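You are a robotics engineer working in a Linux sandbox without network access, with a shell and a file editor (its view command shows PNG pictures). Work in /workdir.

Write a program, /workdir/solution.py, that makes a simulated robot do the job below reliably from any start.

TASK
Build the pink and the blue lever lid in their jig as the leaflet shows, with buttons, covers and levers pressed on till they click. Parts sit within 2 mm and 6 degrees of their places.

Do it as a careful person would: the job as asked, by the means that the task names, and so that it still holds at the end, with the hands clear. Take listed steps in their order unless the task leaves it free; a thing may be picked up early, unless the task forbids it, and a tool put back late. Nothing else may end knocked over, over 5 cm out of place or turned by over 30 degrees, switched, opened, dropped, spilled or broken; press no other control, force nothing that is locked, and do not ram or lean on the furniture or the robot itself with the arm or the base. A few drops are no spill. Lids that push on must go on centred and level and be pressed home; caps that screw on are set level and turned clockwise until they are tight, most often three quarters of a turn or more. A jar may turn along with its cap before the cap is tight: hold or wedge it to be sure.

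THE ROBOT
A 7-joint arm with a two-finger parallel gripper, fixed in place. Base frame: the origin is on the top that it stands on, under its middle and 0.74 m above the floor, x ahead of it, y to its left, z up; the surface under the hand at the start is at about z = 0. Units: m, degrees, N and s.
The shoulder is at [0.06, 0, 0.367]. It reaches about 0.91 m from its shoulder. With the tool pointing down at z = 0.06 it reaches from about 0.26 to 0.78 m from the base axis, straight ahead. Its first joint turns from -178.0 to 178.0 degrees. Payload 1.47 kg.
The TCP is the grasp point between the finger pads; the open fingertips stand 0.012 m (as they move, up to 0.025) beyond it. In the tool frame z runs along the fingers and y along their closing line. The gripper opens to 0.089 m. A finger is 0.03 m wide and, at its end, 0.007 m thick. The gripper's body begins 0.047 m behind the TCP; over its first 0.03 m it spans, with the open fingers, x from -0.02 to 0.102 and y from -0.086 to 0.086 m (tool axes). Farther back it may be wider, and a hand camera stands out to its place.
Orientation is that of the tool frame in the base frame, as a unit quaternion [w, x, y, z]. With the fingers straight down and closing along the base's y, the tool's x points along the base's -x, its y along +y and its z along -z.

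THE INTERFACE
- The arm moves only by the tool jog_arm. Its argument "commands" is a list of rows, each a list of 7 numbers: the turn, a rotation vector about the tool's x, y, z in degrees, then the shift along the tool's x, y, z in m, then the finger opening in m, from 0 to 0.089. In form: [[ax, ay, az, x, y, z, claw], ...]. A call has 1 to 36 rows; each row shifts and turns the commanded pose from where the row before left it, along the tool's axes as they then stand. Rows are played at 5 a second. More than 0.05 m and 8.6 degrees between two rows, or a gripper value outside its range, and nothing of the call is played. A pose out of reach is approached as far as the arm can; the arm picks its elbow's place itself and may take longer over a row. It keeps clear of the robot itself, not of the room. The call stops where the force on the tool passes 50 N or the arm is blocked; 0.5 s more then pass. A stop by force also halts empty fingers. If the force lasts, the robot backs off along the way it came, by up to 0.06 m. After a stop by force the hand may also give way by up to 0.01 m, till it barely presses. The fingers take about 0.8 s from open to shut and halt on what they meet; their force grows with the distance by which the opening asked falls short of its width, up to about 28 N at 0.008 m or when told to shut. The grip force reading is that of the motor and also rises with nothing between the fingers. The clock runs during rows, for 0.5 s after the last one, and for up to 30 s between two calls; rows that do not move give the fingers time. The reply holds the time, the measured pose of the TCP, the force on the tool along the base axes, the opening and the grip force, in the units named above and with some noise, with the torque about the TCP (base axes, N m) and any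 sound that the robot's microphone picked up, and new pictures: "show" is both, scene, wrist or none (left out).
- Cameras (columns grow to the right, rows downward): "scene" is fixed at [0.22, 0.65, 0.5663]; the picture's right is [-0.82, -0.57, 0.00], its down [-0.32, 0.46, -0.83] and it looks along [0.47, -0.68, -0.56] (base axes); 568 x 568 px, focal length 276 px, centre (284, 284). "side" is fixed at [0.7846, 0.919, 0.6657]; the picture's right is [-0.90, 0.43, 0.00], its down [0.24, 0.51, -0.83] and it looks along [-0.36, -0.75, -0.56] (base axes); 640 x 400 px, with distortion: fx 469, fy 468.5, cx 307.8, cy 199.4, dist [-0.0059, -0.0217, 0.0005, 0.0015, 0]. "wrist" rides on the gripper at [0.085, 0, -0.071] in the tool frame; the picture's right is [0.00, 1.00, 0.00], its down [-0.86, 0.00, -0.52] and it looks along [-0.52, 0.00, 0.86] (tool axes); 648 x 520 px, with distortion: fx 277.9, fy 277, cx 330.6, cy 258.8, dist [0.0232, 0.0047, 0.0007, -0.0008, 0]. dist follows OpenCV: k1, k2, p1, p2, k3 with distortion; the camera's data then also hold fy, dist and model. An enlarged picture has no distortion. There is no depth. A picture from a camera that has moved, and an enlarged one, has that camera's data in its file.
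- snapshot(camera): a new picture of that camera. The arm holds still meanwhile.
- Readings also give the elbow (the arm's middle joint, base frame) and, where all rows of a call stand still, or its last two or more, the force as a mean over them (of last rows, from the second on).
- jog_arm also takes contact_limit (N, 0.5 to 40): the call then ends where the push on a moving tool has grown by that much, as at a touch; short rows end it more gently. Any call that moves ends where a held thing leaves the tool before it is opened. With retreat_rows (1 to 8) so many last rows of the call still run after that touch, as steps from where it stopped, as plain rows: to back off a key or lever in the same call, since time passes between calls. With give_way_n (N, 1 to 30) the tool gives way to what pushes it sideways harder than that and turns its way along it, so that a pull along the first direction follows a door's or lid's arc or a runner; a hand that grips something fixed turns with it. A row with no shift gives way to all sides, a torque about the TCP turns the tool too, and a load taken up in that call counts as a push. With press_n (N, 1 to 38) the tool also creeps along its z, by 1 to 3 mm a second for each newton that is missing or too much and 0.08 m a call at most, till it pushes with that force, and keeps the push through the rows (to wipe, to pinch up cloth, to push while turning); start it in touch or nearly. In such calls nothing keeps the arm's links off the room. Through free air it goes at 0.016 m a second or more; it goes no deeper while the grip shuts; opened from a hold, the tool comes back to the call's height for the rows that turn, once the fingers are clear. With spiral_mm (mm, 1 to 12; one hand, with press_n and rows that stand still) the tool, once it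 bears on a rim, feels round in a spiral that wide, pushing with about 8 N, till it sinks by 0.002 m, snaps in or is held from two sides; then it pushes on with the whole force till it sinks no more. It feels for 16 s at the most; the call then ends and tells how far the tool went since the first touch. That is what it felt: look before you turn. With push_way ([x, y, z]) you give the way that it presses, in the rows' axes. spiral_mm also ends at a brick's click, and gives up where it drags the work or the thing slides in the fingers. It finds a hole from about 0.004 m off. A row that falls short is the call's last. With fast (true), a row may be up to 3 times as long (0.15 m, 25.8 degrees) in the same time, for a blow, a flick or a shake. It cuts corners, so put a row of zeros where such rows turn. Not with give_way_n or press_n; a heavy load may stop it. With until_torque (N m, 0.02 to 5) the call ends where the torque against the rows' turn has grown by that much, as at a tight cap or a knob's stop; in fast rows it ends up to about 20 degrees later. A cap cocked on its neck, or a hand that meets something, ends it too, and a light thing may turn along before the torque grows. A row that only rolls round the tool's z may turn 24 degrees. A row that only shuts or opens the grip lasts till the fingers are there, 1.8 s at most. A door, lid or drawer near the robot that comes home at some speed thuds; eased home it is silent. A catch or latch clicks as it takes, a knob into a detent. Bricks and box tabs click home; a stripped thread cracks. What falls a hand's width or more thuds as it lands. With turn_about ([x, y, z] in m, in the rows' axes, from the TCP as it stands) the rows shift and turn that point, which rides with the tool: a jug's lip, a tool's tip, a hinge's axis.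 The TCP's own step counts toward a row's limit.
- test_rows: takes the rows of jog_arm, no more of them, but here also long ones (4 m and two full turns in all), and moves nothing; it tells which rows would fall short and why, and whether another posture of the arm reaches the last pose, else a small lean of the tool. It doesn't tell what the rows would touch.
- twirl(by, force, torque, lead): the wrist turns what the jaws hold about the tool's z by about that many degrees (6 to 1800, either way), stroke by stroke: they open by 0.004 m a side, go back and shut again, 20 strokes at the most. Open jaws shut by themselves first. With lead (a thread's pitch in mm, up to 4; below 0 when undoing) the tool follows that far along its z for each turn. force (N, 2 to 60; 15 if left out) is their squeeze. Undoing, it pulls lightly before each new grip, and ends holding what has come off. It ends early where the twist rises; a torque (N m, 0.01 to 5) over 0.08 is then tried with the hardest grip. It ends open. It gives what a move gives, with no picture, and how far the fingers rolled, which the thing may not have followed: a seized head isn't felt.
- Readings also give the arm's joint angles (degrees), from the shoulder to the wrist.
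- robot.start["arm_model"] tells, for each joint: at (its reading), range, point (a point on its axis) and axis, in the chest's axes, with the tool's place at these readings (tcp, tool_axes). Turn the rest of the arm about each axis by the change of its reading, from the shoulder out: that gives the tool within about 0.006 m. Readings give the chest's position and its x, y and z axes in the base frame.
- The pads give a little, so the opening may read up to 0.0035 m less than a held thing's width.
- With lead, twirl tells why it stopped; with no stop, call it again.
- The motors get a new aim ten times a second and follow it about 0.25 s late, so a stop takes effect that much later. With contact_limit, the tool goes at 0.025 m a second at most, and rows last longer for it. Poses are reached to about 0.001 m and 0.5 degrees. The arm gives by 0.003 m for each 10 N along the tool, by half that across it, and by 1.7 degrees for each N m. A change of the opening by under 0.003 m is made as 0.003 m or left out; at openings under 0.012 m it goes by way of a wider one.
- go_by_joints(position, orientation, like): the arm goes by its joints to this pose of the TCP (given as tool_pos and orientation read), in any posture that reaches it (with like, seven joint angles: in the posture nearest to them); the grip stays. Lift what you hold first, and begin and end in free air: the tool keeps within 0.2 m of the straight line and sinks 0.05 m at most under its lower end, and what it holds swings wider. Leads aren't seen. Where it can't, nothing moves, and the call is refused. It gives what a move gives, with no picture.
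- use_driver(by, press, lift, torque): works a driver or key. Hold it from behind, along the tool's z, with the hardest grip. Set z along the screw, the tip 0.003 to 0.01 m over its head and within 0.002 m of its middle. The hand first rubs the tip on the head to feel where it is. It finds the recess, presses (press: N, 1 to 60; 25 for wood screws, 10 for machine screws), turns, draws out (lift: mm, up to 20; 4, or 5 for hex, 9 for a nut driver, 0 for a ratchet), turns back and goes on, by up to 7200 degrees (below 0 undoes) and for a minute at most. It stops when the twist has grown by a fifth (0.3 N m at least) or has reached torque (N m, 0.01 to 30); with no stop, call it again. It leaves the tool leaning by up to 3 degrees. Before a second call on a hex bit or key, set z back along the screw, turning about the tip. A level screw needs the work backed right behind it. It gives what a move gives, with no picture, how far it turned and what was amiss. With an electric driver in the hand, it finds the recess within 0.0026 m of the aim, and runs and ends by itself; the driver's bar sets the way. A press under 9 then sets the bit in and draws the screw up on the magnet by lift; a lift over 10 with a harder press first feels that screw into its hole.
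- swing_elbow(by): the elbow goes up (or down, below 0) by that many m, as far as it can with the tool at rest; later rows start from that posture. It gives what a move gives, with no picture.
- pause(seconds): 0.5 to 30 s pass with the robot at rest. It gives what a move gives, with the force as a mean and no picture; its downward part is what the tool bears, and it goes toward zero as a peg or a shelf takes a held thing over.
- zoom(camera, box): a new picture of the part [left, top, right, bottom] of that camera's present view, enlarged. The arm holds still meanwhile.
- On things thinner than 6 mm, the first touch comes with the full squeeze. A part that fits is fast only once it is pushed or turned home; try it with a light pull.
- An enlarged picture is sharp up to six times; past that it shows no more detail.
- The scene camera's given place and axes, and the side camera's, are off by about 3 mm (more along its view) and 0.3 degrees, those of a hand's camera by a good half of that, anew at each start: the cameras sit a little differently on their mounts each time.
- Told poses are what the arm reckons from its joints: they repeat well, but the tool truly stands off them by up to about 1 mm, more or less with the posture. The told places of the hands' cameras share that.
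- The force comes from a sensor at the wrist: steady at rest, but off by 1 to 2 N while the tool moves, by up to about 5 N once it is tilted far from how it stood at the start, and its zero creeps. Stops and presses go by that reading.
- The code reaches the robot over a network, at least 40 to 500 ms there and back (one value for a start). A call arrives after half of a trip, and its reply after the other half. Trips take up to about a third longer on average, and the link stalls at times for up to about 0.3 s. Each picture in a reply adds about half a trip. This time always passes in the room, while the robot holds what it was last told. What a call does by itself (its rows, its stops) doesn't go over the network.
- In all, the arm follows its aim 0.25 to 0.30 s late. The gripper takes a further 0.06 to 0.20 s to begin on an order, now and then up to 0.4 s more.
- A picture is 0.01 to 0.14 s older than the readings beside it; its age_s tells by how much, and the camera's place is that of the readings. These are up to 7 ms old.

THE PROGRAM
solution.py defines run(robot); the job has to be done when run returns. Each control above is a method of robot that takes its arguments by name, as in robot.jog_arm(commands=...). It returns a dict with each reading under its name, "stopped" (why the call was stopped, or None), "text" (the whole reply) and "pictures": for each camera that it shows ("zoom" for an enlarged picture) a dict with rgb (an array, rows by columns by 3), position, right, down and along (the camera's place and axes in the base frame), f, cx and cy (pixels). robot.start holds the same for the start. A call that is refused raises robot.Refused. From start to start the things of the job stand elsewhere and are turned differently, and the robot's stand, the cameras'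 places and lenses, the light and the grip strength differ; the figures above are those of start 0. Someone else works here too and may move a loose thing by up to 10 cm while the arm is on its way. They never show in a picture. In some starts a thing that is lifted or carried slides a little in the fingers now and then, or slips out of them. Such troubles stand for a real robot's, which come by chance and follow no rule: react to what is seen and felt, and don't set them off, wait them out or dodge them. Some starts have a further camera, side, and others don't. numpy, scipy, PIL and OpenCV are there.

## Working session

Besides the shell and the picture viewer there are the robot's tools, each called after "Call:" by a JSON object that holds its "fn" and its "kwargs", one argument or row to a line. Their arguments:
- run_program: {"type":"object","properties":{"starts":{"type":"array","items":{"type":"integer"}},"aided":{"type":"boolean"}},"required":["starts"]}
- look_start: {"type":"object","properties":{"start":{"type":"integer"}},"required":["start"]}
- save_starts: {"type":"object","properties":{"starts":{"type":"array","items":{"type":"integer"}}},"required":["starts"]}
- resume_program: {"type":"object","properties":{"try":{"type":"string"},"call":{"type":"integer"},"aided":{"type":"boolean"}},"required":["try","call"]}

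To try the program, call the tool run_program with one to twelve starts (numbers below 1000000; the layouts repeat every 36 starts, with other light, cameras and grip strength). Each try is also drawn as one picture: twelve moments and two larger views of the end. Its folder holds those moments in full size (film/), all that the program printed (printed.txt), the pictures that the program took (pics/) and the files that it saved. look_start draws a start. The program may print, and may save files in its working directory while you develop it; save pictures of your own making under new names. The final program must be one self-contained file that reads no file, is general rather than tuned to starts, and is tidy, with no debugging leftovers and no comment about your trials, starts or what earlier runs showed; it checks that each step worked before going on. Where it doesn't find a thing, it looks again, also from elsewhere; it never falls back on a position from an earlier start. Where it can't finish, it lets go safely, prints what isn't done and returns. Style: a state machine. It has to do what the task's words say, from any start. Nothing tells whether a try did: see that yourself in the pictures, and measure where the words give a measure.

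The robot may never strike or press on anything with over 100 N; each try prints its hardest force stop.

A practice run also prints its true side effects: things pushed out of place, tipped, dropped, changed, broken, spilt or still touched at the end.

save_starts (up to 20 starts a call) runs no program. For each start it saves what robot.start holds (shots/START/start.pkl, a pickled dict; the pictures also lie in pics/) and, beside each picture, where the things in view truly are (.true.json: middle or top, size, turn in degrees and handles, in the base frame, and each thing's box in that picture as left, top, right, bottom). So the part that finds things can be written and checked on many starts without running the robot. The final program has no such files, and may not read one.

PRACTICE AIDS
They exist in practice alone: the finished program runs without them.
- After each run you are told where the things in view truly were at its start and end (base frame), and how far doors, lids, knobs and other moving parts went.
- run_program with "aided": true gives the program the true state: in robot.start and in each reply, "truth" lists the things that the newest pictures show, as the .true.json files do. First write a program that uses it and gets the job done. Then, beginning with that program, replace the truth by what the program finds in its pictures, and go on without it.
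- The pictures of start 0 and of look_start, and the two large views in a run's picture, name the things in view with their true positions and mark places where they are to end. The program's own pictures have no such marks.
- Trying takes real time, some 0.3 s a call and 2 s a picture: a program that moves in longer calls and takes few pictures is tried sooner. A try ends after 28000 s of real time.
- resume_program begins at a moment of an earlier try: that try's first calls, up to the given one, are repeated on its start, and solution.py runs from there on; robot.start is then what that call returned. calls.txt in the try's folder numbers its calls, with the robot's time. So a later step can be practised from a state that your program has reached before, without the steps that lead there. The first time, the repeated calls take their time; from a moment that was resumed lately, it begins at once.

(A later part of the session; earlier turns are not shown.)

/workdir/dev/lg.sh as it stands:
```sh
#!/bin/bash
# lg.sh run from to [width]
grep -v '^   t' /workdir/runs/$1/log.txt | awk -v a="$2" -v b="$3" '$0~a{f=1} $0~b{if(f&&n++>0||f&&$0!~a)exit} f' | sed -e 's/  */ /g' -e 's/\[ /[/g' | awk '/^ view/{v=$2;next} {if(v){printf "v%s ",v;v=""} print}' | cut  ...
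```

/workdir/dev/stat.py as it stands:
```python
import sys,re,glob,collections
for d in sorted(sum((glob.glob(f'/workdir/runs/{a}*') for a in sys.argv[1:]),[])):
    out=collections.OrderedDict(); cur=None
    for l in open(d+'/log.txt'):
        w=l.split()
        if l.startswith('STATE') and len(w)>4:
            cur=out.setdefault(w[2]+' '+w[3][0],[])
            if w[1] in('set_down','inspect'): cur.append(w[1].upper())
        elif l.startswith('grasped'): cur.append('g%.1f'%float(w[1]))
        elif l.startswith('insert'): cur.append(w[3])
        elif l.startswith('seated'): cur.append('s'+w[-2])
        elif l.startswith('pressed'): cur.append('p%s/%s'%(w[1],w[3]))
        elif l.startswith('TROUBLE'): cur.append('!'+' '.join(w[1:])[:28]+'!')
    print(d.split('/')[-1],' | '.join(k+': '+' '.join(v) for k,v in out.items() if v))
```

Call:
{"fn": "run_program", "kwargs": {
  "starts": [1,8,9,10,11,12]
}}

```text
start 1: the program ran to its end; ended at 644 s after 471 calls; force stops 0; side effects: none; picture: runs/024_start1/film.png
truly, at the start (base frame, m): lid valve middle [0.403, 0.577, 0.023], turned 159.0 degrees; valve seal middle [0.423, 0.427, 0.006], turned 51.0 degrees; lid stopper middle [0.341, 0.461, 0.012], turned -25.0 degrees; valve spring middle [0.442, 0.711, 0.008], turned -91.0 degrees; lid valve middle [0.34, 0.203, 0.023], turned 123.0 degrees; valve seal middle [0.347, 0.012, 0.006], turned -146.0 degrees; lid stopper middle [0.43, 0.247, 0.012], turned 110.0 degrees; valve spring middle [0.412, 0.328, 0.008], turned -145.0 degrees; valve button middle [0.32, 0.601, 0.006], turned -166.0 degrees; lid cover middle [0.142, 0.633, 0.014], turned 80.0 degrees; lid lever middle [0.238, 0.539, 0.005], turned 115.0 degrees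; valve button middle [0.556, -0.01, 0.006], turned 136.0 degrees; lid cover middle [0.254, 0.075, 0.014], turned 21.0 degrees; lid lever middle [0.444, 0.035, 0.008], turned -83.0 degrees; leaflet middle [0.578, 0.398, 0.133], turned -90.0 degrees
truly, at the end (base frame, m): lid valve middle [0.264, 0.305, 0.035], turned 157.0 degrees; valve seal middle [0.264, 0.415, 0.022], turned 60.0 degrees; lid stopper middle [0.264, 0.415, 0.032], turned -22.0 degrees; valve spring middle [0.264, 0.305, 0.041], turned -177.0 degrees; lid valve middle [0.264, 0.415, 0.035], turned 153.0 degrees; valve seal middle [0.265, 0.305, 0.022], turned -89.0 degrees; lid stopper middle [0.264, 0.305, 0.032], turned 121.0 degrees; valve spring middle [0.264, 0.415, 0.041], turned -120.0 degrees; valve button middle [0.264, 0.415, 0.056], turned -167.0 degrees; lid cover middle [0.266, 0.415, 0.052], turned 1.0 degrees; lid lever middle [0.244, 0.415, 0.063], turned 1.0 degrees; valve button middle [0.264, 0.305, 0.056], turned -163.0 degrees; lid cover middle [0.266, 0.305, 0.052], turned 1.0 degrees; lid lever middle [0.245, 0.304, 0.063], turned 1.0 degrees; leaflet middle [0.578, 0.398, 0.133], turned -90.0 degrees
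stopper of the blue lid: the fingers did not close on it
stopper of the blue lid: it is no longer where it was
Both lids are built.

start 8: the program ran to its end; ended at 623 s after 442 calls; force stops 0; side effects: none; picture: runs/024_start8/film.png
truly, at the start (base frame, m): lid valve middle [0.358, 0.602, 0.023], turned -167.0 degrees; valve seal middle [0.425, 0.696, 0.006], turned 65.0 degrees; lid stopper middle [0.521, 0.515, 0.012], turned 168.0 degrees; valve spring middle [0.459, 0.496, 0.008], turned -137.0 degrees; lid valve middle [0.282, 0.004, 0.023], turned 82.0 degrees; valve seal middle [0.383, 0.266, 0.006], turned -24.0 degrees; lid stopper middle [0.411, 0.177, 0.012], turned 158.0 degrees; valve spring middle [0.353, 0.13, 0.008], turned -167.0 degrees; valve button middle [0.224, 0.46, 0.006], turned 103.0 degrees; lid cover middle [0.269, 0.599, 0.014], turned 142.0 degrees; lid lever middle [0.365, 0.453, 0.005], turned -167.0 degrees; valve button middle [0.424, 0.07, 0.006], turned -15.0 degrees; lid cover middle [0.521, -0.116, 0.014], turned -105.0 degrees; lid lever middle [0.309, 0.085, 0.005], turned -165.0 degrees; leaflet middle [0.572, 0.233, 0.133], turned -90.0 degrees
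truly, at the end (base frame, m): lid valve middle [0.265, 0.206, 0.035], turned 176.0 degrees; valve seal middle [0.265, 0.206, 0.022], turned 104.0 degrees; lid stopper middle [0.265, 0.316, 0.032], turned 179.0 degrees; valve spring middle [0.265, 0.206, 0.041], turned -162.0 degrees; lid valve middle [0.265, 0.316, 0.035], turned 134.0 degrees; valve seal middle [0.265, 0.316, 0.022], turned -6.0 degrees; lid stopper middle [0.265, 0.206, 0.032], turned 177.0 degrees; valve spring middle [0.265, 0.316, 0.041], turned -140.0 degrees; valve button middle [0.265, 0.316, 0.056], turned 91.0 degrees; lid cover middle [0.267, 0.316, 0.052], turned -1.0 degrees; lid lever middle [0.246, 0.316, 0.063], turned -1.0 degrees; valve button middle [0.265, 0.206, 0.056], turned 15.0 degrees; lid cover middle [0.267, 0.206, 0.052], turned 0.0 degrees; lid lever middle [0.246, 0.206, 0.063], turned 0.0 degrees; leaflet middle [0.572, 0.233, 0.133], turned -90.0 degrees
Both lids are built.

start 9: the program ran to its end; ended at 736 s after 433 calls; force stops 0; side effects: none; picture: runs/024_start9/film.png
truly, at the start (base frame, m): lid valve middle [0.676, 0.349, 0.023], turned -96.0 degrees; valve seal middle [0.716, 0.218, 0.006], turned 79.0 degrees; lid stopper middle [0.525, 0.32, 0.012], turned 41.0 degrees; valve spring middle [0.571, -0.041, 0.008], turned -177.0 degrees; lid valve middle [0.386, -0.227, 0.023], turned 110.0 degrees; valve seal middle [0.477, -0.017, 0.006], turned -46.0 degrees; lid stopper middle [0.555, 0.024, 0.012], turned 149.0 degrees; valve spring middle [0.366, -0.325, 0.008], turned 2.0 degrees; valve button middle [0.522, 0.203, 0.006], turned 103.0 degrees; lid cover middle [0.632, 0.107, 0.014], turned 7.0 degrees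; lid lever middle [0.771, 0.076, 0.005], turned -69.0 degrees; valve button middle [0.379, -0.166, 0.006], turned -106.0 degrees; lid cover middle [0.405, -0.091, 0.014], turned 141.0 degrees; lid lever middle [0.255, -0.314, 0.005], turned -147.0 degrees; leaflet middle [0.603, -0.215, 0.133], turned -135.0 degrees
truly, at the end (base frame, m): lid valve middle [0.368, -0.006, 0.035], turned -137.0 degrees; valve seal middle [0.368, -0.007, 0.022], turned 60.0 degrees; lid stopper middle [0.446, 0.071, 0.032], turned 17.0 degrees; valve spring middle [0.446, 0.071, 0.041], turned -160.0 degrees; lid valve middle [0.445, 0.071, 0.035], turned 156.0 degrees; valve seal middle [0.446, 0.071, 0.022], turned -33.0 degrees; lid stopper middle [0.368, -0.006, 0.032], turned 139.0 degrees; valve spring middle [0.367, -0.007, 0.041], turned 33.0 degrees; valve button middle [0.368, -0.006, 0.056], turned 75.0 degrees; lid cover middle [0.447, 0.07, 0.052], turned -45.0 degrees; lid lever middle [0.432, 0.085, 0.063], turned -45.0 degrees; valve button middle [0.445, 0.071, 0.056], turned -71.0 degrees; lid cover middle [0.369, -0.008, 0.052], turned -45.0 degrees; lid lever middle [0.354, 0.008, 0.063], turned -45.0 degrees; leaflet middle [0.603, -0.215, 0.133], turned -135.0 degrees
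Both lids are built.

start 10: the program ran to its end; ended at 864 s after 475 calls; force stops 0; side effects: none; picture: runs/024_start10/film.png
truly, at the start (base frame, m): lid valve middle [0.515, 0.377, 0.023], turned -57.0 degrees; valve seal middle [0.426, 0.246, 0.006], turned -69.0 degrees; lid stopper middle [0.364, 0.454, 0.012], turned 151.0 degrees; valve spring middle [0.573, 0.357, 0.008], turned 161.0 degrees; lid valve middle [0.263, -0.182, 0.023], turned 19.0 degrees; valve seal middle [0.382, 0.045, 0.006], turned -163.0 degrees; lid stopper middle [0.353, 0.124, 0.012], turned -6.0 degrees; valve spring middle [0.162, 0.012, 0.008], turned -156.0 degrees; valve button middle [0.503, 0.282, 0.006], turned 57.0 degrees; lid cover middle [0.732, 0.321, 0.014], turned 89.0 degrees; lid lever middle [0.598, 0.481, 0.005], turned 14.0 degrees; lid cover middle [0.274, 0.009, 0.014], turned 42.0 degrees; lid lever middle [0.226, -0.07, 0.018], turned -45.0 degrees; leaflet middle [0.561, 0.023, 0.133], turned -134.0 degrees
truly, at the end (base frame, m): lid valve middle [0.375, 0.284, 0.035], turned -62.0 degrees; valve seal middle [0.375, 0.283, 0.022], turned -64.0 degrees; lid stopper middle [0.375, 0.284, 0.032], turned 136.0 degrees; valve spring middle [0.375, 0.284, 0.041], turned 172.0 degrees; lid valve middle [0.297, 0.205, 0.035], turned 112.0 degrees; valve seal middle [0.297, 0.205, 0.022], turned -139.0 degrees; lid stopper middle [0.297, 0.206, 0.032], turned 9.0 degrees; valve spring middle [0.297, 0.205, 0.041], turned -72.0 degrees; valve button middle [0.375, 0.284, 0.056], turned 60.0 degrees; lid cover middle [0.377, 0.282, 0.052], turned -45.0 degrees; lid lever middle [0.361, 0.298, 0.063], turned -45.0 degrees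; lid cover middle [0.299, 0.204, 0.052], turned -45.0 degrees; lid lever middle [0.283, 0.22, 0.063], turned -45.0 degrees; leaflet middle [0.561, 0.023, 0.133], turned -134.0 degrees
Both lids are built.

start 11: the program ran to its end; ended at 683 s after 451 calls; force stops 0; side effects: none; picture: runs/024_start11/film.png
truly, at the start (base frame, m): lid valve middle [0.453, 0.0, 0.023], turned 87.0 degrees; valve seal middle [0.523, 0.467, 0.006], turned -129.0 degrees; lid stopper middle [0.482, 0.342, 0.012], turned 47.0 degrees; valve spring middle [0.509, 0.012, 0.008], turned -52.0 degrees; lid valve middle [0.306, 0.281, 0.023], turned 70.0 degrees; valve seal middle [0.345, 0.014, 0.006], turned 32.0 degrees; lid stopper middle [0.407, -0.06, 0.012], turned 113.0 degrees; valve button middle [0.535, 0.271, 0.006], turned -89.0 degrees; lid cover middle [0.582, 0.151, 0.014], turned -21.0 degrees; lid lever middle [0.487, 0.139, 0.005], turned -12.0 degrees; valve button middle [0.319, -0.035, 0.006], turned 117.0 degrees; lid cover middle [0.222, -0.065, 0.014], turned -150.0 degrees; lid lever middle [0.372, -0.003, 0.005], turned -118.0 degrees; leaflet middle [0.558, -0.119, 0.133], turned -135.0 degrees
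truly, at the end (base frame, m): lid valve middle [0.374, 0.142, 0.035], turned 111.0 degrees; valve seal middle [0.297, 0.064, 0.022], turned -163.0 degrees; lid stopper middle [0.375, 0.142, 0.032], turned 30.0 degrees; valve spring middle [0.374, 0.142, 0.041], turned -19.0 degrees; lid valve middle [0.297, 0.064, 0.035], turned 37.0 degrees; valve seal middle [0.374, 0.142, 0.022], turned -2.0 degrees; lid stopper middle [0.297, 0.064, 0.032], turned 147.0 degrees; valve button middle [0.297, 0.064, 0.056], turned -105.0 degrees; lid cover middle [0.376, 0.141, 0.052], turned -46.0 degrees; lid lever middle [0.361, 0.156, 0.063], turned -46.0 degrees; valve button middle [0.374, 0.142, 0.056], turned 151.0 degrees; lid cover middle [0.299, 0.063, 0.052], turned -46.0 degrees; lid lever middle [0.284, 0.078, 0.063], turned -46.0 degrees; leaflet middle [0.558, -0.119, 0.133], turned -135.0 degrees
seal of the pink lid: it has shifted in the fingers
stopper of the blue lid: it is no longer where it was
Both lids are built.

start 12: the program ran to its end; ended at 664 s after 458 calls; force stops 0; side effects: none; picture: runs/024_start12/film.png
truly, at the start (base frame, m): lid valve middle [0.533, 0.128, 0.023], turned -149.0 degrees; valve seal middle [0.599, 0.345, 0.006], turned 2.0 degrees; lid stopper middle [0.497, 0.278, 0.012], turned -169.0 degrees; valve spring middle [0.685, 0.421, 0.008], turned 162.0 degrees; lid valve middle [0.464, 0.101, 0.023], turned 146.0 degrees; valve seal middle [0.303, 0.016, 0.006], turned -135.0 degrees; lid stopper middle [0.362, -0.047, 0.012], turned -136.0 degrees; valve spring middle [0.195, -0.007, 0.008], turned 6.0 degrees; valve button middle [0.607, 0.161, 0.006], turned 146.0 degrees; lid cover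 middle [0.366, 0.336, 0.014], turned 171.0 degrees; lid lever middle [0.747, 0.372, 0.005], turned 43.0 degrees; valve button middle [0.45, -0.008, 0.006], turned 23.0 degrees; lid cover middle [0.331, -0.117, 0.014], turned -43.0 degrees; lid lever middle [0.264, -0.248, 0.005], turned 69.0 degrees
truly, at the end (base frame, m): lid valve middle [0.333, 0.1, 0.035], turned -141.0 degrees; valve seal middle [0.332, 0.1, 0.022], turned -10.0 degrees; lid stopper middle [0.41, 0.178, 0.032], turned -175.0 degrees; valve spring middle [0.333, 0.1, 0.041], turned 148.0 degrees; lid valve middle [0.41, 0.177, 0.035], turned 152.0 degrees; valve seal middle [0.41, 0.177, 0.022], turned -119.0 degrees; lid stopper middle [0.333, 0.1, 0.032], turned -111.0 degrees; valve spring middle [0.41, 0.177, 0.041], turned 73.0 degrees; valve button middle [0.333, 0.1, 0.056], turned 153.0 degrees; lid cover middle [0.411, 0.176, 0.052], turned -46.0 degrees; lid lever middle [0.396, 0.191, 0.063], turned -46.0 degrees; valve button middle [0.41, 0.177, 0.056], turned 42.0 degrees; lid cover middle [0.334, 0.099, 0.052], turned -45.0 degrees; lid lever middle [0.319, 0.114, 0.063], turned -45.0 degrees; leaflet middle [0.523, -0.142, 0.133], turned -137.0 degrees
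Both lids are built.
```

```bash
cd /workdir/dev; python3 stat.py 024 | fold -w 240; ./lg.sh 024_start1 'STATE choose lever blue' 'XXX' 200 | head -50
```

```text
024_start1 valve p: g6.8 11.7 s0.73 | valve b: g6.8 12.1 s0.76 | seal p: g12.7 15.9 s0.66 | seal b: g14.1 15.3 s0.64 | stopper p: g50.3 19.9 s0.54 | stopper b: g0.0 !the fingers did not close on! !it is no longer where it was! g50.3 19.8 s0
.56 | spring p: g12.3 38.9 s0.56 | spring b: g12.3 SET_DOWN g12.3 38.6 s0.57 | button p: g13.7 50.7 s0.69 p1/27.9 | button b: g13.7 50.6 s0.74 p1/12.8 | cover p: g59.7 39.4 s0.58 p1/14.2 | cover b: g59.7 39.7 s0.57 p1/18.6 | lever p: g18.1 
62.3 s0.55 p1/29.9 | lever b: g4.0 SET_DOWN g18.1 63.0 s0.67 p1/16.9
024_start10 valve p: g6.9 11.9 s0.57 | valve b: g6.9 12.5 s0.60 | seal p: g13.5 18.1 s0.42 | seal b: g12.0 SET_DOWN g12.0 19.1 s0.41 | stopper p: g50.7 19.9 s0.58 | stopper b: g50.1 20.0 s0.58 | spring p: g12.3 38.6 s0.48 | spring b: g12.9 
SET_DOWN g12.9 38.7 s0.48 | button p: g14.1 51.0 s0.64 p1/19.2 | button b: g13.5 SET_DOWN g14.1 51.1 s0.71 p1/22.5 | cover p: g60.0 39.7 s0.54 p1/20.4 | cover b: g59.7 39.9 s0.52 | lever p: g18.0 62.2 s0.49 p1/26.7 | lever b: g18.0 59.7 s0.
50 p1/21.5
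024_start11 valve p: g6.7 12.3 s0.74 | valve b: g6.7 12.7 s0.71 | seal p: g14.1 !it has shifted in the finger! SET_DOWN g14.1 18.7 s0.68 | seal b: g11.8 16.2 s0.69 | stopper p: g50.3 20.0 s0.56 | stopper b: !it is no longer where it was! g5
0.3 19.8 s0.58 | spring p: g12.6 38.8 s0.46 | spring b: g12.6 39.5 s0.56 | button p: g14.1 51.1 s0.74 p1/15.4 | button b: g13.7 51.0 s0.78 p1/13.6 | cover p: g59.6 39.3 s0.66 | cover b: g59.9 39.6 s0.66 p1/0.3 | lever p: g18.1 76.5 62.4 s0.
57 p1/20.3 | lever b: g18.1 62.4 s0.62 p1/20.9
024_start12 valve p: g6.8 12.0 s0.67 | valve b: g6.8 11.6 s0.73 | seal p: g13.9 15.9 s0.69 | seal b: g13.9 15.5 s0.65 | stopper p: g50.3 19.4 s0.65 | stopper b: g50.0 19.6 s0.64 | spring p: g12.4 SET_DOWN g12.4 38.8 s0.53 | spring b: g12.8 
39.0 s0.60 | button p: g13.6 51.3 s0.73 p1/24.4 | button b: g13.6 50.4 s0.78 p1/24.3 | cover p: g59.7 39.5 s0.60 p1/20.9 | cover b: g59.7 42.7 42.3 42.7 42.9 38.8 s0.68 | lever p: g18.0 62.4 s0.57 p1/24.7 | lever b: g18.0 62.6 s0.62 p1/11.9
024_start8 valve p: g6.7 12.1 s0.66 | valve b: g6.7 12.0 s0.67 | seal p: g13.2 19.0 s0.49 | seal b: g13.2 SET_DOWN g13.7 16.6 s0.64 | stopper p: g50.4 19.4 s0.60 | stopper b: g50.8 19.4 s0.63 | spring p: g12.0 38.4 s0.53 | spring b: g12.8 3
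9.4 s0.57 | button p: g14.1 51.0 s0.72 p1/18.0 | button b: g13.7 50.8 s0.77 p1/18.4 | cover p: g60.1 39.2 s0.60 p1/18.5 | cover b: g59.6 39.5 s0.65 p1/22.2 | lever p: g18.1 61.9 s0.55 p1/21.6 | lever b: g18.1 62.9 s0.68 p1/19.2
024_start9 valve p: g6.7 12.4 s0.61 | valve b: g6.7 12.3 s0.64 | seal p: g13.5 16.0 s0.63 | seal b: g13.5 15.5 s0.66 | stopper p: g50.8 19.7 s0.62 | stopper b: g50.8 19.7 s0.60 | spring p: g12.7 38.6 s0.49 | spring b: g12.7 39.7 s0.53 | but
ton p: g13.5 51.4 s0.65 p1/30.6 | button b: g14.0 51.0 s0.70 p1/29.2 | cover p: g59.5 39.6 s0.58 p1/16.1 | cover b: g60.0 39.6 s0.53 p1/24.5 | lever p: g18.0 75.1 62.5 s0.46 p1/23.6 | lever b: g18.0 76.1 62.5 s0.58 p1/11.5
STATE choose lever blue 682 s call 408
plan lever [439.9 35.5 6.5 -75.8 70.8 -56.5] [3.9 384. 33.7 -27.9 -2.2 94.5] open 17.2 cost 22.0 False
STATE approach lever blue 683 s call 408
v62  seen rest black [407.5 61.4 -0. -0. -0. -179.6] (1118, 0.75, 1.0, 0.35) w4.0; lever pale [442.8 33.7 6.9 -69.4 62.5 -63.9] (354, 0.88, 1.0, 0.44) w4.0; doubts
v63  stereo [441.2 35.8 8.7 -72.2 63.4 -63.2] 0.45; [26. 27. 22. 27. 30. 24. 45. 44. 27. 24. 21. 22.]
plan lever [441.2 35.8 8.7 -72.2 63.4 -63.2] [3.9 385.4 36.8 -27.9 -2. 94. ] open 17.2 cost 20.8 False
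STATE grasp lever blue 693 s call 417
grasped 4.0 [0.1 -0.3 0.4 0. -0.2 0.2]
STATE set_down lever blue 698 s call 421
v64  seen lever pale [528.9 -0.4 0.7 0.1 -2.8 -88.1] (533, 0.87, 1.0, 0.54) w4.0; doubts
v65  stereo [527.3 6.8 2.3 -3.9 -4.3 -90.2] 0.62; [62. 59. 26. 18. 21. 15. 21. 18. 14. 22. 27. 18.]
STATE choose lever blue 713 s call 432
plan lever [527.3 6.8 2.3 -3.9 -4.3 -90.2] [4.2 468.7 27.2 -0. -0. 85.6] open 31.8 cost 1.4 True
STATE approach lever blue 713 s call 432
v66  seen lever pale [527. 6.5 2.4 -3.3 -5.2 -90. ] (850, 0.93, 1.0, 0.76) w4.0; doubts
v67  stereo [527. 6.8 2.7 -3.9 -4.2 -89.9] 0.72; [72. 69. 69. 20. 10. 19. 17. 18. 15. 44. 48. 38.]
plan lever [527. 6.8 2.7 -3.9 -4.2 -89.9] [4.2 468.2 27.7 -0. -0. 85.8] open 31.8 cost 1.0 True
STATE grasp lever blue 724 s call 440
grasped 18.1 [0.7 -0.2 0.6 0. -0.2 0.2]
STATE carry lever blue 728 s call 443
STATE line_up lever blue 731 s call 445
v68 held [0.3 -0. -0.4] [-0.1 0.2 -0.2] 0.56
base cover [-0.7 0.1 0. ] [0. 0. 0.2] 0.56
STATE insert lever blue 733 s call 447
hook at 1.2 [-0.3 0.2 2.2]
insert 0 height 63.0 off [-1. 0.3 1.8 0.3 0.3 -0. ]
STATE release lever blue 747 s call 452
v69 seated [-0.9 -0. -0.5 -0. -6.6 1. ] 0.67 261
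STATE press lever blue 751 s call 456
pressed 1 force 16.9 [0.3 0.7 -0.8]
STATE next_step lever blue 774 s call 468
STATE finish 774 s call 468
```

Call:
{"fn": "run_program", "kwargs": {
  "starts": [13,14,15,16,17]
}}

```text
start 13: the program ran to its end; ended at 790 s after 507 calls; force stops 0; side effects: none; picture: runs/025_start13/film.png
truly, at the start (base frame, m): lid valve middle [0.496, 0.485, 0.023], turned 79.0 degrees; valve seal middle [0.665, 0.521, 0.006], turned -154.0 degrees; lid stopper middle [0.434, 0.182, 0.012], turned -28.0 degrees; valve spring middle [0.592, 0.45, 0.008], turned -115.0 degrees; lid valve middle [0.249, 0.1, 0.023], turned 145.0 degrees; valve seal middle [0.177, 0.025, 0.006], turned -157.0 degrees; lid stopper middle [0.34, 0.07, 0.012], turned 32.0 degrees; valve button middle [0.483, 0.229, 0.006], turned -44.0 degrees; lid cover middle [0.568, 0.266, 0.014], turned 41.0 degrees; lid lever middle [0.717, 0.32, 0.005], turned 9.0 degrees; valve button middle [0.375, 0.127, 0.006], turned -5.0 degrees; lid cover middle [0.262, 0.001, 0.014], turned -44.0 degrees; lid lever middle [0.292, -0.085, 0.005], turned 70.0 degrees; leaflet middle [0.568, 0.053, 0.133], turned -133.0 degrees
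truly, at the end (base frame, m): lid valve middle [0.375, 0.283, 0.035], turned 79.0 degrees; valve seal middle [0.297, 0.206, 0.022], turned 155.0 degrees; lid stopper middle [0.375, 0.283, 0.032], turned -14.0 degrees; valve spring middle [0.297, 0.205, 0.041], turned -119.0 degrees; lid valve middle [0.297, 0.206, 0.035], turned 131.0 degrees; valve seal middle [0.375, 0.283, 0.022], turned 127.0 degrees; lid stopper middle [0.298, 0.206, 0.032], turned 47.0 degrees; valve button middle [0.297, 0.206, 0.056], turned -35.0 degrees; lid cover middle [0.377, 0.281, 0.052], turned -45.0 degrees; lid lever middle [0.362, 0.297, 0.063], turned -45.0 degrees; valve button middle [0.375, 0.283, 0.056], turned 10.0 degrees; lid cover middle [0.299, 0.205, 0.052], turned -45.0 degrees; lid lever middle [0.284, 0.22, 0.063], turned -45.0 degrees; leaflet middle [0.568, 0.053, 0.133], turned -133.0 degrees
valve of the pink lid: it is no longer where it was
seal of the blue lid: the arm the held thing left the tool; the commanded pose is now the measured one
stopper of the blue lid: the arm stopped in row 2: the held thing left the tool; the commanded pose is now the measured one
Both lids are built.

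start 14: the program ran to its end; ended at 711 s after 442 calls; force stops 0; side effects: none; picture: runs/025_start14/film.png
truly, at the start (base frame, m): lid valve middle [0.42, 0.258, 0.023], turned -151.0 degrees; valve seal middle [0.499, 0.453, 0.006], turned 10.0 degrees; lid stopper middle [0.185, 0.475, 0.012], turned 126.0 degrees; valve spring middle [0.354, 0.239, 0.008], turned -177.0 degrees; lid valve middle [0.398, -0.026, 0.023], turned 58.0 degrees; valve seal middle [0.423, 0.155, 0.006], turned -62.0 degrees; lid stopper middle [0.28, -0.117, 0.012], turned 167.0 degrees; valve spring middle [0.324, 0.038, 0.008], turned 141.0 degrees; valve button middle [0.307, 0.289, 0.006], turned -170.0 degrees; lid cover middle [0.41, 0.594, 0.014], turned -110.0 degrees; lid lever middle [0.306, 0.335, 0.005], turned -166.0 degrees; valve button middle [0.326, -0.041, 0.006], turned -68.0 degrees; lid cover middle [0.375, -0.283, 0.014], turned 22.0 degrees; lid lever middle [0.474, -0.113, 0.005], turned -108.0 degrees; leaflet middle [0.575, 0.158, 0.133], turned -89.0 degrees
truly, at the end (base frame, m): lid valve middle [0.264, 0.215, 0.035], turned -137.0 degrees; valve seal middle [0.265, 0.215, 0.022], turned 14.0 degrees; lid stopper middle [0.264, 0.215, 0.032], turned 95.0 degrees; valve spring middle [0.264, 0.215, 0.041], turned -176.0 degrees; lid valve middle [0.266, 0.105, 0.035], turned 88.0 degrees; valve seal middle [0.265, 0.105, 0.022], turned -67.0 degrees; lid stopper middle [0.265, 0.105, 0.032], turned -133.0 degrees; valve spring middle [0.265, 0.105, 0.041], turned 152.0 degrees; valve button middle [0.264, 0.215, 0.056], turned -177.0 degrees; lid cover middle [0.266, 0.215, 0.052], turned 0.0 degrees; lid lever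 middle [0.245, 0.215, 0.063], turned 0.0 degrees; valve button middle [0.266, 0.105, 0.056], turned -8.0 degrees; lid cover middle [0.267, 0.105, 0.052], turned -1.0 degrees; lid lever middle [0.246, 0.105, 0.063], turned 0.0 degrees; leaflet middle [0.575, 0.158, 0.133], turned -89.0 degrees
seal of the pink lid: the fingers did not close on it
seal of the pink lid: it is no longer where it was
Both lids are built.

start 15: the program ran to its end; ended at 727 s after 437 calls; force stops 0; side effects: none; picture: runs/025_start15/film.png
truly, at the start (base frame, m): lid valve middle [0.44, -0.017, 0.023], turned -31.0 degrees; valve seal middle [0.635, 0.253, 0.006], turned -75.0 degrees; lid stopper middle [0.567, 0.061, 0.012], turned 26.0 degrees; valve spring middle [0.374, -0.04, 0.008], turned 123.0 degrees; lid valve middle [0.513, 0.009, 0.023], turned -148.0 degrees; valve seal middle [0.477, -0.068, 0.006], turned -111.0 degrees; lid stopper middle [0.408, -0.105, 0.012], turned 152.0 degrees; valve spring middle [0.294, -0.105, 0.008], turned 36.0 degrees; valve button middle [0.723, 0.134, 0.006], turned -24.0 degrees; lid cover middle [0.406, 0.299, 0.014], turned 175.0 degrees; lid lever middle [0.67, 0.124, 0.005], turned -33.0 degrees; valve button middle [0.303, -0.065, 0.006], turned -69.0 degrees; lid cover middle [0.34, -0.19, 0.014], turned -36.0 degrees; lid lever middle [0.236, -0.305, 0.005], turned 83.0 degrees
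truly, at the end (base frame, m): lid valve middle [0.41, 0.106, 0.035], turned -8.0 degrees; valve seal middle [0.333, 0.029, 0.022], turned -93.0 degrees; lid stopper middle [0.41, 0.107, 0.032], turned 32.0 degrees; valve spring middle [0.41, 0.107, 0.041], turned 151.0 degrees; lid valve middle [0.333, 0.029, 0.035], turned -148.0 degrees; valve seal middle [0.41, 0.107, 0.022], turned -86.0 degrees; lid stopper middle [0.333, 0.029, 0.032], turned 179.0 degrees; valve spring middle [0.333, 0.029, 0.041], turned 60.0 degrees; valve button middle [0.333, 0.029, 0.056], turned -30.0 degrees; lid cover middle [0.411, 0.105, 0.052], turned -45.0 degrees; lid lever middle [0.396, 0.12, 0.063], turned -45.0 degrees; valve button middle [0.41, 0.106, 0.056], turned -36.0 degrees; lid cover middle [0.334, 0.028, 0.052], turned -45.0 degrees; lid lever middle [0.319, 0.043, 0.063], turned -45.0 degrees; leaflet middle [0.593, -0.155, 0.133], turned -135.0 degrees
Both lids are built.

start 16: the program ran to its end; ended at 816 s after 515 calls; force stops 0; side effects: none; picture: runs/025_start16/film.png
truly, at the start (base frame, m): lid valve middle [0.727, 0.295, 0.023], turned 170.0 degrees; valve seal middle [0.618, 0.462, 0.006], turned 53.0 degrees; lid stopper middle [0.484, 0.23, 0.012], turned 111.0 degrees; valve spring middle [0.557, 0.334, 0.008], turned -150.0 degrees; lid valve middle [0.358, 0.078, 0.023], turned -73.0 degrees; valve seal middle [0.203, -0.229, 0.006], turned -94.0 degrees; lid stopper middle [0.454, 0.087, 0.012], turned 100.0 degrees; valve spring middle [0.278, 0.026, 0.008], turned 87.0 degrees; valve button middle [0.559, 0.25, 0.006], turned -31.0 degrees; lid cover middle [0.453, 0.429, 0.014], turned 124.0 degrees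; lid lever middle [0.582, 0.441, 0.005], turned -14.0 degrees; valve button middle [0.27, -0.128, 0.006], turned 22.0 degrees; lid cover middle [0.313, -0.047, 0.014], turned 149.0 degrees; lid lever middle [0.229, 0.114, 0.012], turned -110.0 degrees
truly, at the end (base frame, m): lid valve middle [0.297, 0.135, 0.035], turned 177.0 degrees; valve seal middle [0.374, 0.212, 0.022], turned 45.0 degrees; lid stopper middle [0.374, 0.212, 0.032], turned 112.0 degrees; valve spring middle [0.296, 0.135, 0.041], turned -145.0 degrees; lid valve middle [0.374, 0.212, 0.035], turned -66.0 degrees; valve seal middle [0.297, 0.135, 0.022], turned 45.0 degrees; lid stopper middle [0.297, 0.135, 0.032], turned 114.0 degrees; valve spring middle [0.374, 0.212, 0.041], turned 103.0 degrees; valve button middle [0.374, 0.212, 0.056], turned -29.0 degrees; lid cover middle [0.375, 0.211, 0.052], turned -45.0 degrees; lid lever middle [0.36, 0.226, 0.063], turned -45.0 degrees; valve button middle [0.297, 0.135, 0.056], turned 88.0 degrees; lid cover middle [0.298, 0.134, 0.052], turned -46.0 degrees; lid lever middle [0.283, 0.149, 0.063], turned -46.0 degrees; leaflet middle [0.558, -0.049, 0.133], turned -135.0 degrees
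spring of the blue lid: the fingers did not close on it
spring of the blue lid: it is no longer where it was
Both lids are built.

start 17: the program ran to its end; ended at 708 s after 432 calls; force stops 0; side effects: none; picture: runs/025_start17/film.png
truly, at the start (base frame, m): lid valve middle [0.482, -0.105, 0.023], turned -10.0 degrees; valve seal middle [0.708, 0.31, 0.006], turned -27.0 degrees; lid stopper middle [0.503, 0.14, 0.012], turned 99.0 degrees; valve spring middle [0.577, 0.189, 0.008], turned 33.0 degrees; lid valve middle [0.132, -0.381, 0.023], turned -47.0 degrees; valve seal middle [0.406, -0.191, 0.006], turned -34.0 degrees; lid stopper middle [0.553, 0.013, 0.012], turned 57.0 degrees; valve spring middle [0.359, -0.428, 0.008], turned 162.0 degrees; valve button middle [0.647, 0.165, 0.006], turned 46.0 degrees; lid cover middle [0.778, 0.075, 0.014], turned -106.0 degrees; lid lever middle [0.582, 0.106, 0.005], turned 150.0 degrees; valve button middle [0.358, -0.147, 0.006], turned 24.0 degrees; lid cover middle [0.274, -0.2, 0.014], turned -55.0 degrees; lid lever middle [0.318, -0.356, 0.005], turned -40.0 degrees
truly, at the end (base frame, m): lid valve middle [0.41, 0.036, 0.035], turned 3.0 degrees; valve seal middle [0.333, -0.042, 0.022], turned -64.0 degrees; lid stopper middle [0.41, 0.036, 0.032], turned 84.0 degrees; valve spring middle [0.41, 0.035, 0.041], turned 28.0 degrees; lid valve middle [0.333, -0.042, 0.035], turned 26.0 degrees; valve seal middle [0.409, 0.035, 0.022], turned 4.0 degrees; lid stopper middle [0.333, -0.042, 0.032], turned 43.0 degrees; valve spring middle [0.333, -0.041, 0.041], turned -153.0 degrees; valve button middle [0.333, -0.042, 0.056], turned 21.0 degrees; lid cover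 middle [0.411, 0.035, 0.052], turned -46.0 degrees; lid lever middle [0.396, 0.05, 0.063], turned -46.0 degrees; valve button middle [0.41, 0.036, 0.056], turned 59.0 degrees; lid cover middle [0.334, -0.043, 0.052], turned -45.0 degrees; lid lever middle [0.319, -0.028, 0.063], turned -45.0 degrees; leaflet middle [0.593, -0.225, 0.133], turned -135.0 degrees
Both lids are built.
```

```bash
cd /workdir/dev; python3 stat.py 025 | fold -w 240; echo; awk '/STATE carry cover blue/{f=1} /STATE choose lever pink/{exit} f' ../runs/024_start12/log.txt | sed -e 's/  */ /g' -e 's/J \[[^]]*\]//' | cut -c1-150 | head -70
```

```text
025_start13 valve p: !it is no longer where it was! g6.7 30.2 17.4 12.8 s0.63 | valve b: g6.7 11.9 s0.61 | seal p: g12.0 SET_DOWN g14.0 16.1 s0.60 | seal b: g12.3 SET_DOWN !the arm the held thing left ! g14.0 SET_DOWN g13.7 15.8 s0.62 | sto
pper p: g50.7 19.5 s0.50 | stopper b: g50.7 !the arm stopped in row 2: th! g50.7 19.3 s0.48 | spring p: g12.9 38.0 s0.52 | spring b: g12.3 38.6 s0.44 | button p: g14.0 51.0 s0.61 p1/14.4 | button b: g14.0 50.5 s0.67 p1/22.3 | cover p: g59.9
 39.5 s0.55 p1/18.6 | cover b: g59.9 39.7 s0.54 p1/0.0 | lever p: g17.9 62.6 s0.54 p1/23.3 | lever b: g17.9 62.9 s0.62 p1/18.5
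025_start14 valve p: g6.8 12.6 s0.65 | valve b: g6.8 12.2 s0.69 | seal p: g0.0 !the fingers did not close on! !it is no longer where it was! g13.6 16.3 s0.56 | seal b: g11.9 15.9 s0.58 | stopper p: g50.7 20.2 s0.52 | stopper b: g50.3 19.8 s
0.53 | spring p: g12.2 39.3 s0.53 | spring b: g12.2 39.6 s0.53 | button p: g13.6 51.9 s0.63 p1/28.9 | button b: g13.9 51.4 s0.68 p1/30.8 | cover p: g59.5 39.9 s0.59 p1/25.4 | cover b: g59.8 39.8 s0.49 p1/-0.3 | lever p: g18.0 75.0 62.3 s0.5
2 p1/16.4 | lever b: g18.0 62.1 s0.58 p1/14.4
025_start15 valve p: g6.7 12.2 s0.73 | valve b: g6.7 12.5 s0.73 | seal p: g12.4 16.4 s0.63 | seal b: g13.2 16.4 s0.63 | stopper p: g50.8 19.5 s0.58 | stopper b: g50.8 19.6 s0.57 | spring p: g12.4 38.8 s0.57 | spring b: g12.0 39.0 s0.57 | bu
tton p: g13.7 51.0 s0.69 p1/17.4 | button b: g13.9 51.4 s0.78 p1/18.4 | cover p: g59.5 39.5 s0.67 p1/20.7 | cover b: g59.5 39.0 s0.60 | lever p: g18.0 62.7 s0.56 p1/17.4 | lever b: g18.0 62.2 s0.61 p1/26.3
025_start16 valve p: g6.9 12.0 s0.71 | valve b: g6.9 12.2 s0.74 | seal p: g13.6 15.1 s0.66 | seal b: g13.2 SET_DOWN g13.2 15.8 s0.69 | stopper p: g50.8 19.5 s0.69 | stopper b: g50.0 19.7 s0.66 | spring p: g12.5 39.0 s0.57 | spring b: g0.0 !
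the fingers did not close on! !it is no longer where it was! g12.5 39.2 s0.55 | button p: g14.0 51.1 s0.77 p1/24.8 | button b: g13.6 50.8 s0.79 p1/18.2 | cover p: g60.1 40.0 s0.58 p1/21.3 | cover b: g60.1 39.5 s0.56 p1/16.7 | lever p: g18.1
 75.0 61.6 s0.59 p1/20.9 | lever b: g14.0 SET_DOWN g18.1 61.8 s0.60 p1/26.2
025_start17 valve p: g6.8 12.2 s0.70 | valve b: g6.8 12.4 s0.69 | seal p: g12.4 16.3 s0.70 | seal b: g14.0 15.2 s0.69 | stopper p: g50.4 19.3 s0.64 | stopper b: g50.4 19.5 s0.61 | spring p: g12.8 38.7 s0.55 | spring b: g12.8 38.6 s0.52 | bu
tton p: g13.6 51.2 s0.74 p1/16.2 | button b: g14.0 50.5 s0.80 p1/24.9 | cover p: g60.0 39.0 s0.68 p1/22.1 | cover b: g59.6 39.3 s0.63 p1/22.6 | lever p: g18.0 62.4 s0.50 p1/29.6 | lever b: g18.0 61.9 s0.59 p1/17.0

STATE carry cover blue 574 s call 333
 t504.8 [-23.1 293.5 132.7 0.1 -0.1 119.7]  F [-1. -0.3 0.4] g59.7 
 t507.3 [ 20. 290.7 133.4 -0.2 0. 75. ]  F [-0.8 -0.4 0.9] g59.7 
 t508.3 [ 20. 290.6 102.5 -0.2 0. 75. ]  F [-0.8 -0.1 1. ] g59.7 
STATE line_up cover blue 581 s call 336
 t509.4 [ 20. 290.7 102.8 -0.2 0. 75. ]  F [-0.9 -0.1 0.9] g59.7 
 view 55
held [-0.2 -0. 0.3] [-0. -0.4 0. ] 0.58
base stopper [0.3 0.4 0. ] [0. 0. 0.] 0.65
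STATE insert cover blue 583 s call 338
 t510.6 [ 20. 290.3 83.7 0.4 -0.2 75. ]  F [-0.5 0. 1. ] g59.7 
 t511.5 [ 20.2 291.1 83.4 0.4 -0.2 74.9]  F [-0.8 0.1 1. ] g59.7 
 t513.2 [ 20.1 292.8 74.4 0.4 -0.2 75. ]  F [-0.6 -0.6 2.3] g59.7 stopped in row 6: the force on the tool changed by as much as was asked; the command
rub at 43.2
 t516.1 [ 20.1 292.7 74. 0.3 -0.4 74.9]  F [-0.9 -0.7 6.6] g59.7 
 t517.2 [ 20.2 291.7 73.9 0.4 -0.2 74.8]  F [-1.4 -0.4 2.1] g59.7 stopped in row 3: the force on the tool changed by as much as was asked; the command
insert 0 height 42.7 off [-0. 0.8 4.2 -0. 0. 0.1]
 t518.9 [ 20.1 291.5 103.5 0.4 -0.2 74.9]  F [-0.7 -0.5 0.5] g59.7 
STATE carry cover blue 602 s call 344
STATE line_up cover blue 602 s call 344
 t520.0 [ 20.4 292.1 103.3 0.4 -0.2 74.7]  F [-0.6 -0.4 0.7] g59.7 
 view 56
held [-0.5 -0.1 0.6] [ 0.2 -0.4 -0.1] 0.53
base stopper [-0.1 0.2 0. ] [0. 0. 0.] 0.67
STATE insert cover blue 604 s call 346
 t521.2 [ 20.2 291.2 83.5 0.9 -0.6 74.8]  F [-0.6 -0.5 1.1] g59.7 
 t523.0 [ 20.3 292.5 74.6 0.8 -0.5 74.6]  F [-1.1 -0.5 2. ] g59.7 stopped in row 6: the force on the tool changed by as much as was asked; the command
rub at 42.8
 t525.9 [ 20.2 292. 73.8 0.9 -0.4 74.8]  F [-2. -1.1 6.4] g59.7 
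 t527.1 [ 20.2 292. 74.1 0.9 -0.5 74.7]  F [-1.9 -1.1 3.1] g59.7 stopped in row 3: the force on the tool changed by as much as was asked; the commande
insert 1 height 42.3 off [ 0.2 0.7 3.8 -0. 0.3 0.1]
 t528.0 [ 20.3 291.8 103.8 0.8 -0.5 74.6]  F [-0.5 -0.3 0.7] g59.7 
STATE carry cover blue 623 s call 351
STATE line_up cover blue 623 s call 351
 t529.1 [ 20.3 292. 103.5 0.8 -0.5 74.6]  F [-0.5 -0.3 0.7] g59.7 
 view 57
held [ 0.3 0.1 -0.3] [-0.1 0.1 0. ] 0.55
base stopper [-0.1 0.4 0. ] [0. 0. 0.] 0.69
STATE insert cover blue 625 s call 353
 t530.3 [ 20.1 291.6 82.9 0.3 -0.4 74.9]  F [-0.7 0. 0.7] g59.7 
 t532.0 [ 20.1 293. 74.7 0.3 -0.4 74.8]  F [-1. -0.5 2.5] g59.7 stopped in row 5: the force on the tool changed by as much as was asked; the commanded
rub at 43.3
 t534.8 [ 20.1 292.5 73.9 0.3 -0.4 74.9]  F [-1.5 -1. 6.8] g59.7 
 t536.0 [ 20.1 292.7 74.1 0.3 -0.4 74.9]  F [-1.2 -0.6 3.1] g59.7 stopped in row 3: the force on the tool changed by as much as was asked; the command
insert 2 height 42.7 off [ 1.7 0.9 4.2 -0.1 -0.2 0.1]
 t536.8 [ 20.2 291.1 102.5 0.3 -0.4 74.7]  F [-0.4 -0.4 0.8] g59.7 
STATE carry cover blue 640 s call 358
 t537.7 [ 20.4 291.6 103.2 0.5 -0.4 74.5]  F [-0.7 -0.1 0.7] g59.7 
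STATE line_up cover blue 641 s call 359
 t538.8 [ 20.4 291.5 103.1 0.5 -0.4 74.5]  F [-0.7 -0.2 0.7] g59.7 
 view 58
held [ 0.1 0. -0.1] [-0.1 0. 0. ] 0.57
base stopper [0.1 0. 0. ] [0. 0. 0.] 0.72
STATE insert cover blue 643 s call 361
 t540.0 [ 20.6 291.5 82.7 0.3 -0.4 74.3]  F [-1.1 0. 0.9] g59.7 
 t541.0 [ 20.5 292.3 82.9 0.5 -0.4 74.5]  F [-0.9 -0.1 0.6] g59.7 
 t541.9 [ 20.6 291.1 82.7 0.3 -0.4 74.4]  F [-0.6 -0.1 1.2] g59.7 
 t542.7 [ 20.3 291.7 82.8 0.5 -0.4 74.6]  F [-0.5 0. 0.8] g59.7 
 t543.7 [ 20.6 291.1 82.4 0.5 -0.4 74.4]  F [-0.6 -0.4 1.1] g59.7 
 t545.2 [ 20.5 291.2 76.7 0.3 -0.4 74.4]  F [-0.9 -0.4 1.9] g59.7 stopped in row 5: the force on the tool changed by as much as was asked; the command
rub at 45.4
 t548.1 [ 20.6 292. 74.5 0.3 -0.4 74.4]  F [-0.9 0. 2. ] g59.7 
 t549.3 [ 20.5 291.9 74.2 0.3 -0.4 74.4]  F [-1.4 -0.9 2.8] g59.7 stopped in row 3: the force on the tool changed by as much as was asked; the command
insert 3 height 42.9 off [-0.7 1.1 4.4 -0.1 -0.2 0.1]
 t550.1 [ 20.6 290.8 103.6 0.5 -0.4 74.4]  F [-0.7 -0.1 0.9] g59.7 
STATE carry cover blue 663 s call 370
 t551.0 [ 20.3 291.6 103.3 0.3 -0.4 74.6]  F [-1.1 -0.5 0.8] g59.7 
STATE line_up cover blue 664 s call 371
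 t552.1 [ 20.3 291.6 103.3 0.5 -0.4 74.6]  F [-1. -0.5 0.9] g59.7 
 view 59
```

```bash
cd /workdir/runs; grep -H -A1 'hook at' 02[345]*/log.txt | grep -v '^--' | sed -e 's/  */ /g' -e 's/log.txt.//' | paste - - | cut -c1-150 | awk '{print}' 
```

```text
023_start1/hook at 0.5 [-0.1 0.1 1.5]	023_start1/ t523.6 [ 68.8 446.7 90.4 4.8 1.7 -69.4] J [ 67. 23. 1. 132. 10. 27. 60.] F [ 0.6 -0.4 -0.6] g18.1 
023_start3/hook at 1.0 [0.6 0. 2. ]	023_start3/ t585.5 [ 16.4 367.8 90.4 1.1 0.7 -61.6] J [ 19. 13. -3. 149. 6. 18. 57.] F [-0.1 0.1 -0.1] g18.0 
023_start3/hook at 0.8 [ 0.4 -0. 1.8]	023_start3/ t638.8 [ 5.5 276.9 91.1 0.6 0.6 129.3] J [ 5. 1. 1. 167. 3. 12. -132.] F [ 0. 0.2 -0.2] g18.0 
023_start6/hook at 0.6 [-0. 0. 1.6]	023_start6/ t709.2 [ 23.6 347.5 90.1 4.3 1.5 111.2] J [ 24. 11. -0. 152. 13. 19. -124.] F [ 1.2 -0.3 -0.2] g17.8 
023_start6/hook at 0.7 [0. 0.4 1.7]	023_start6/ t768.5 [ 14. 249.7 90.6 6.2 4. 120.9] J [ -5. -1. 20. 169. 22. 18. -142.] F [ 0.7 0.2 -0.3] g17.8 
023_start7/hook at 0.8 [0. 0.4 1.8]	023_start7/ t763.1 [ 15.5 255.9 88.6 3.7 2.3 119.5] J [ 20. -0. -3. 169. 16. 14. -134.] F [ 0.6 -0.5 2.5] g18.0 
023_start7/hook at 1.4 [-0.2 -0.1 2.4]	023_start7/ t900.0 [ -2.8 166.2 94. 10.9 11.8 -41.8] J [ 0. -12. -12. 178. 14. 28. 21.] F [0. 0.5 0.9] g18.0 
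024_start1/hook at 0.2 [0.1 0.3 1.2]	024_start1/ t543.9 [ 69. 445.1 88.9 5. 1.6 111.6] J [ 64. 23. 4. 132. 8. 27. -120.] F [ 0.4 -0.4 -0.4] g18.1 
024_start1/hook at 1.2 [-0.3 0.2 2.2]	024_start1/ t624.3 [ 62.5 343.4 89.5 4.6 2.1 117.8] J [ 58. 11. 4. 153. 12. 19. -130.] F [ 1. -0.6 0.4] g18.1 
024_start10/hook at 0.3 [-0.1 0.1 1.3]	024_start10/ t756.5 [ 48.2 425.1 90. 5. -0.3 -93.6] J [ 49. 20. -1. 138. 14. 22. 80.] F [ 0.5 -0.8 0.4] g18.0 
024_start10/hook at 0.6 [0.3 0.3 1.6]	024_start10/ t836.2 [ 50.5 314.7 92.3 11.9 -1.1 -94.9] J [ 43. 6. 6. 158. 38. 18. 57.] F [ 0.1 -0.4 -0.2] g18.0 
024_start11/hook at 10.0 [ 0.5 0.5 11. ]	024_start11/insert 0 height 76.5 off [ 1.2 0.5 15.3 0.2 8.1 0. ]
024_start11/hook at 0.8 [-1.2 0.5 1.8]	024_start11/ t608.0 [ 31.9 332.9 90.9 7.1 1.3 -78.1] J [ 27. 9. 4. 155. 20. 19. 58.] F [-0.1 -0.8 1.7] g18.1 
024_start11/hook at 0.8 [-0.6 -0.1 1.8]	024_start11/ t660.6 [ 25.1 227.2 89.6 4.3 1.7 109.8] J [ 26. -5. 1. 175. 21. 12. -128.] F [-1.9 -0.3 4. ] g18.
024_start12/hook at 1.2 [ 0.1 -0.3 2.2]	024_start12/ t589.5 [ 32.4 382.4 93.2 -8.5 -1.4 -78.1] J [ 42. 14. -8. 147. -21. 19. 100.] F [-0.2 0.1 1. ] g1
024_start12/hook at 0.7 [ 0.2 -0. 1.7]	024_start12/ t644.9 [ 28.8 274.6 90.4 4.9 1.2 106.4] J [ 23. 2. 7. 166. 20. 14. -125.] F [-0.8 -0.1 1. ] g18.0 
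024_start8/hook at 0.5 [-0.6 -0. 1.5]	024_start8/ t551.2 [ 63.2 353.4 90.3 4.6 2.1 116.7] J [ 60. 12. 2. 151. 12. 20. -129.] F [ 0.1 0.3 -0.3] g18.1 
024_start8/hook at 0.9 [ 0.1 -0. 1.9]	024_start8/ t602.0 [ 52.2 261. 89.6 4.1 3.2 128.2] J [ 42. 0. 11. 168. 15. 16. -143.] F [ 0.3 -0.1 -0.4] g18.1 
024_start9/hook at 8.5 [ 0.6 -0.4 9.5]	024_start9/insert 0 height 75.1 off [ 1.3 -0.5 13.9 0.1 8.2 0.1]
024_start9/hook at 0.8 [-0.9 -0.2 1.8]	024_start9/ t644.8 [ 16.4 368.2 89.5 4.8 2.6 118.9] J [ 12. 14. 4. 147. 10. 22. -130.] F [ 0.1 -1.1 1.1] g18.0 
024_start9/hook at 9.6 [-0.3 1. 10.6]	024_start9/insert 0 height 76.1 off [ 0.4 1. 14.9 0.2 7.9 -0. ]
024_start9/hook at 1.3 [-1. -0.5 2.3]	024_start9/ t713.3 [ 4.7 279.2 91.9 -6.6 -5.6 130.6] J [ -2. 2. -0. 167. -53. 7. -86.] F [ 0.1 -0.1 0.1] g18.0 
025_start13/hook at 1.1 [-0.1 -0. 2.1]	025_start13/ t715.1 [ 47.8 423.6 90.3 6. -0.1 -92.4] J [ 48. 20. -1. 138. 16. 23. 77.] F [ 0.4 -0.4 0.6] g17.9 
025_start13/hook at 0.6 [-0.3 0.1 1.6]	025_start13/ t770.1 [ 49. 315.4 89.9 5. -0.6 85.1] J [ 44. 7. 6. 160. 19. 13. -103.] F [ 0.4 -0.4 0.4] g17.9 
025_start14/hook at 8.5 [-0.7 -0.7 9.5]	025_start14/insert 0 height 75.0 off [-0. -0.6 13.8 0.2 8. -0.2]
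025_start14/hook at 0.4 [-0.8 0.2 1.4]	025_start14/ t635.0 [ 53.4 267.3 89.8 4.7 3.4 127.7] J [ 54. 1. -1. 166. 17. 17. -144.] F [ 0.5 -0.4 0.7] g18.0
025_start14/hook at 0.6 [-0.5 -0.1 1.6]	025_start14/ t689.8 [ 34.1 189.3 92.9 10.6 15.3 -34.9] J [ 31. -5. -3. 170. 16. 32. 14.] F [ 0.1 -0.4 0.2] g18
025_start15/hook at 0.5 [-0.6 0.2 1.5]	025_start15/ t641.6 [ 23.5 346.3 89.4 5. 1.6 -68.2] J [ 21. 11. 2. 152. 14. 19. 54.] F [ 0.1 -0.1 0.1] g18.0 
025_start15/hook at 0.5 [-0.2 0.1 1.5]	025_start15/ t699.4 [ 14.2 247.5 90.4 4.4 2.3 121.5] J [ 16. -2. -1. 171. 18. 14. -138.] F [-0.2 0.1 -0.5] g18.
025_start16/hook at 8.5 [-0.3 -0.2 9.5]	025_start16/insert 0 height 75.0 off [ 0.4 -0.3 13.8 0.2 8.1 0.1]
025_start16/hook at 1.3 [-1.8 0.3 2.3]	025_start16/ t653.0 [ 41. 372.7 89.4 5. 0.1 -85.2] J [ 44. 14. -3. 148. 18. 19. 68.] F [-1. 0.2 -0.3] g18.1 
025_start16/hook at -0.6 [ 0.2 -0.3 0.4]	025_start16/ t792.9 [ 39.3 265.6 89.6 5.4 1.2 95.5] J [ 48. 1. -8. 168. 24. 14. -117.] F [-0.6 -1. 0. ] g18.1
025_start17/hook at 0.8 [-0.2 0.1 1.8]	025_start17/ t627.5 [ 12.1 326.3 89. 3.8 2.3 122.8] J [ 7. 9. 4. 156. 10. 18. -133.] F [ 0.3 -1. 0.8] g18.0 
025_start17/hook at 0.2 [-0.8 0.1 1.2]	025_start17/ t685.8 [ -2.5 242.2 89.5 3.4 3.7 -42.7] J [ -1. -2. -1. 171. 13. 15. 30.] F [ 0.4 -0.1 0.4] g18.0 
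```

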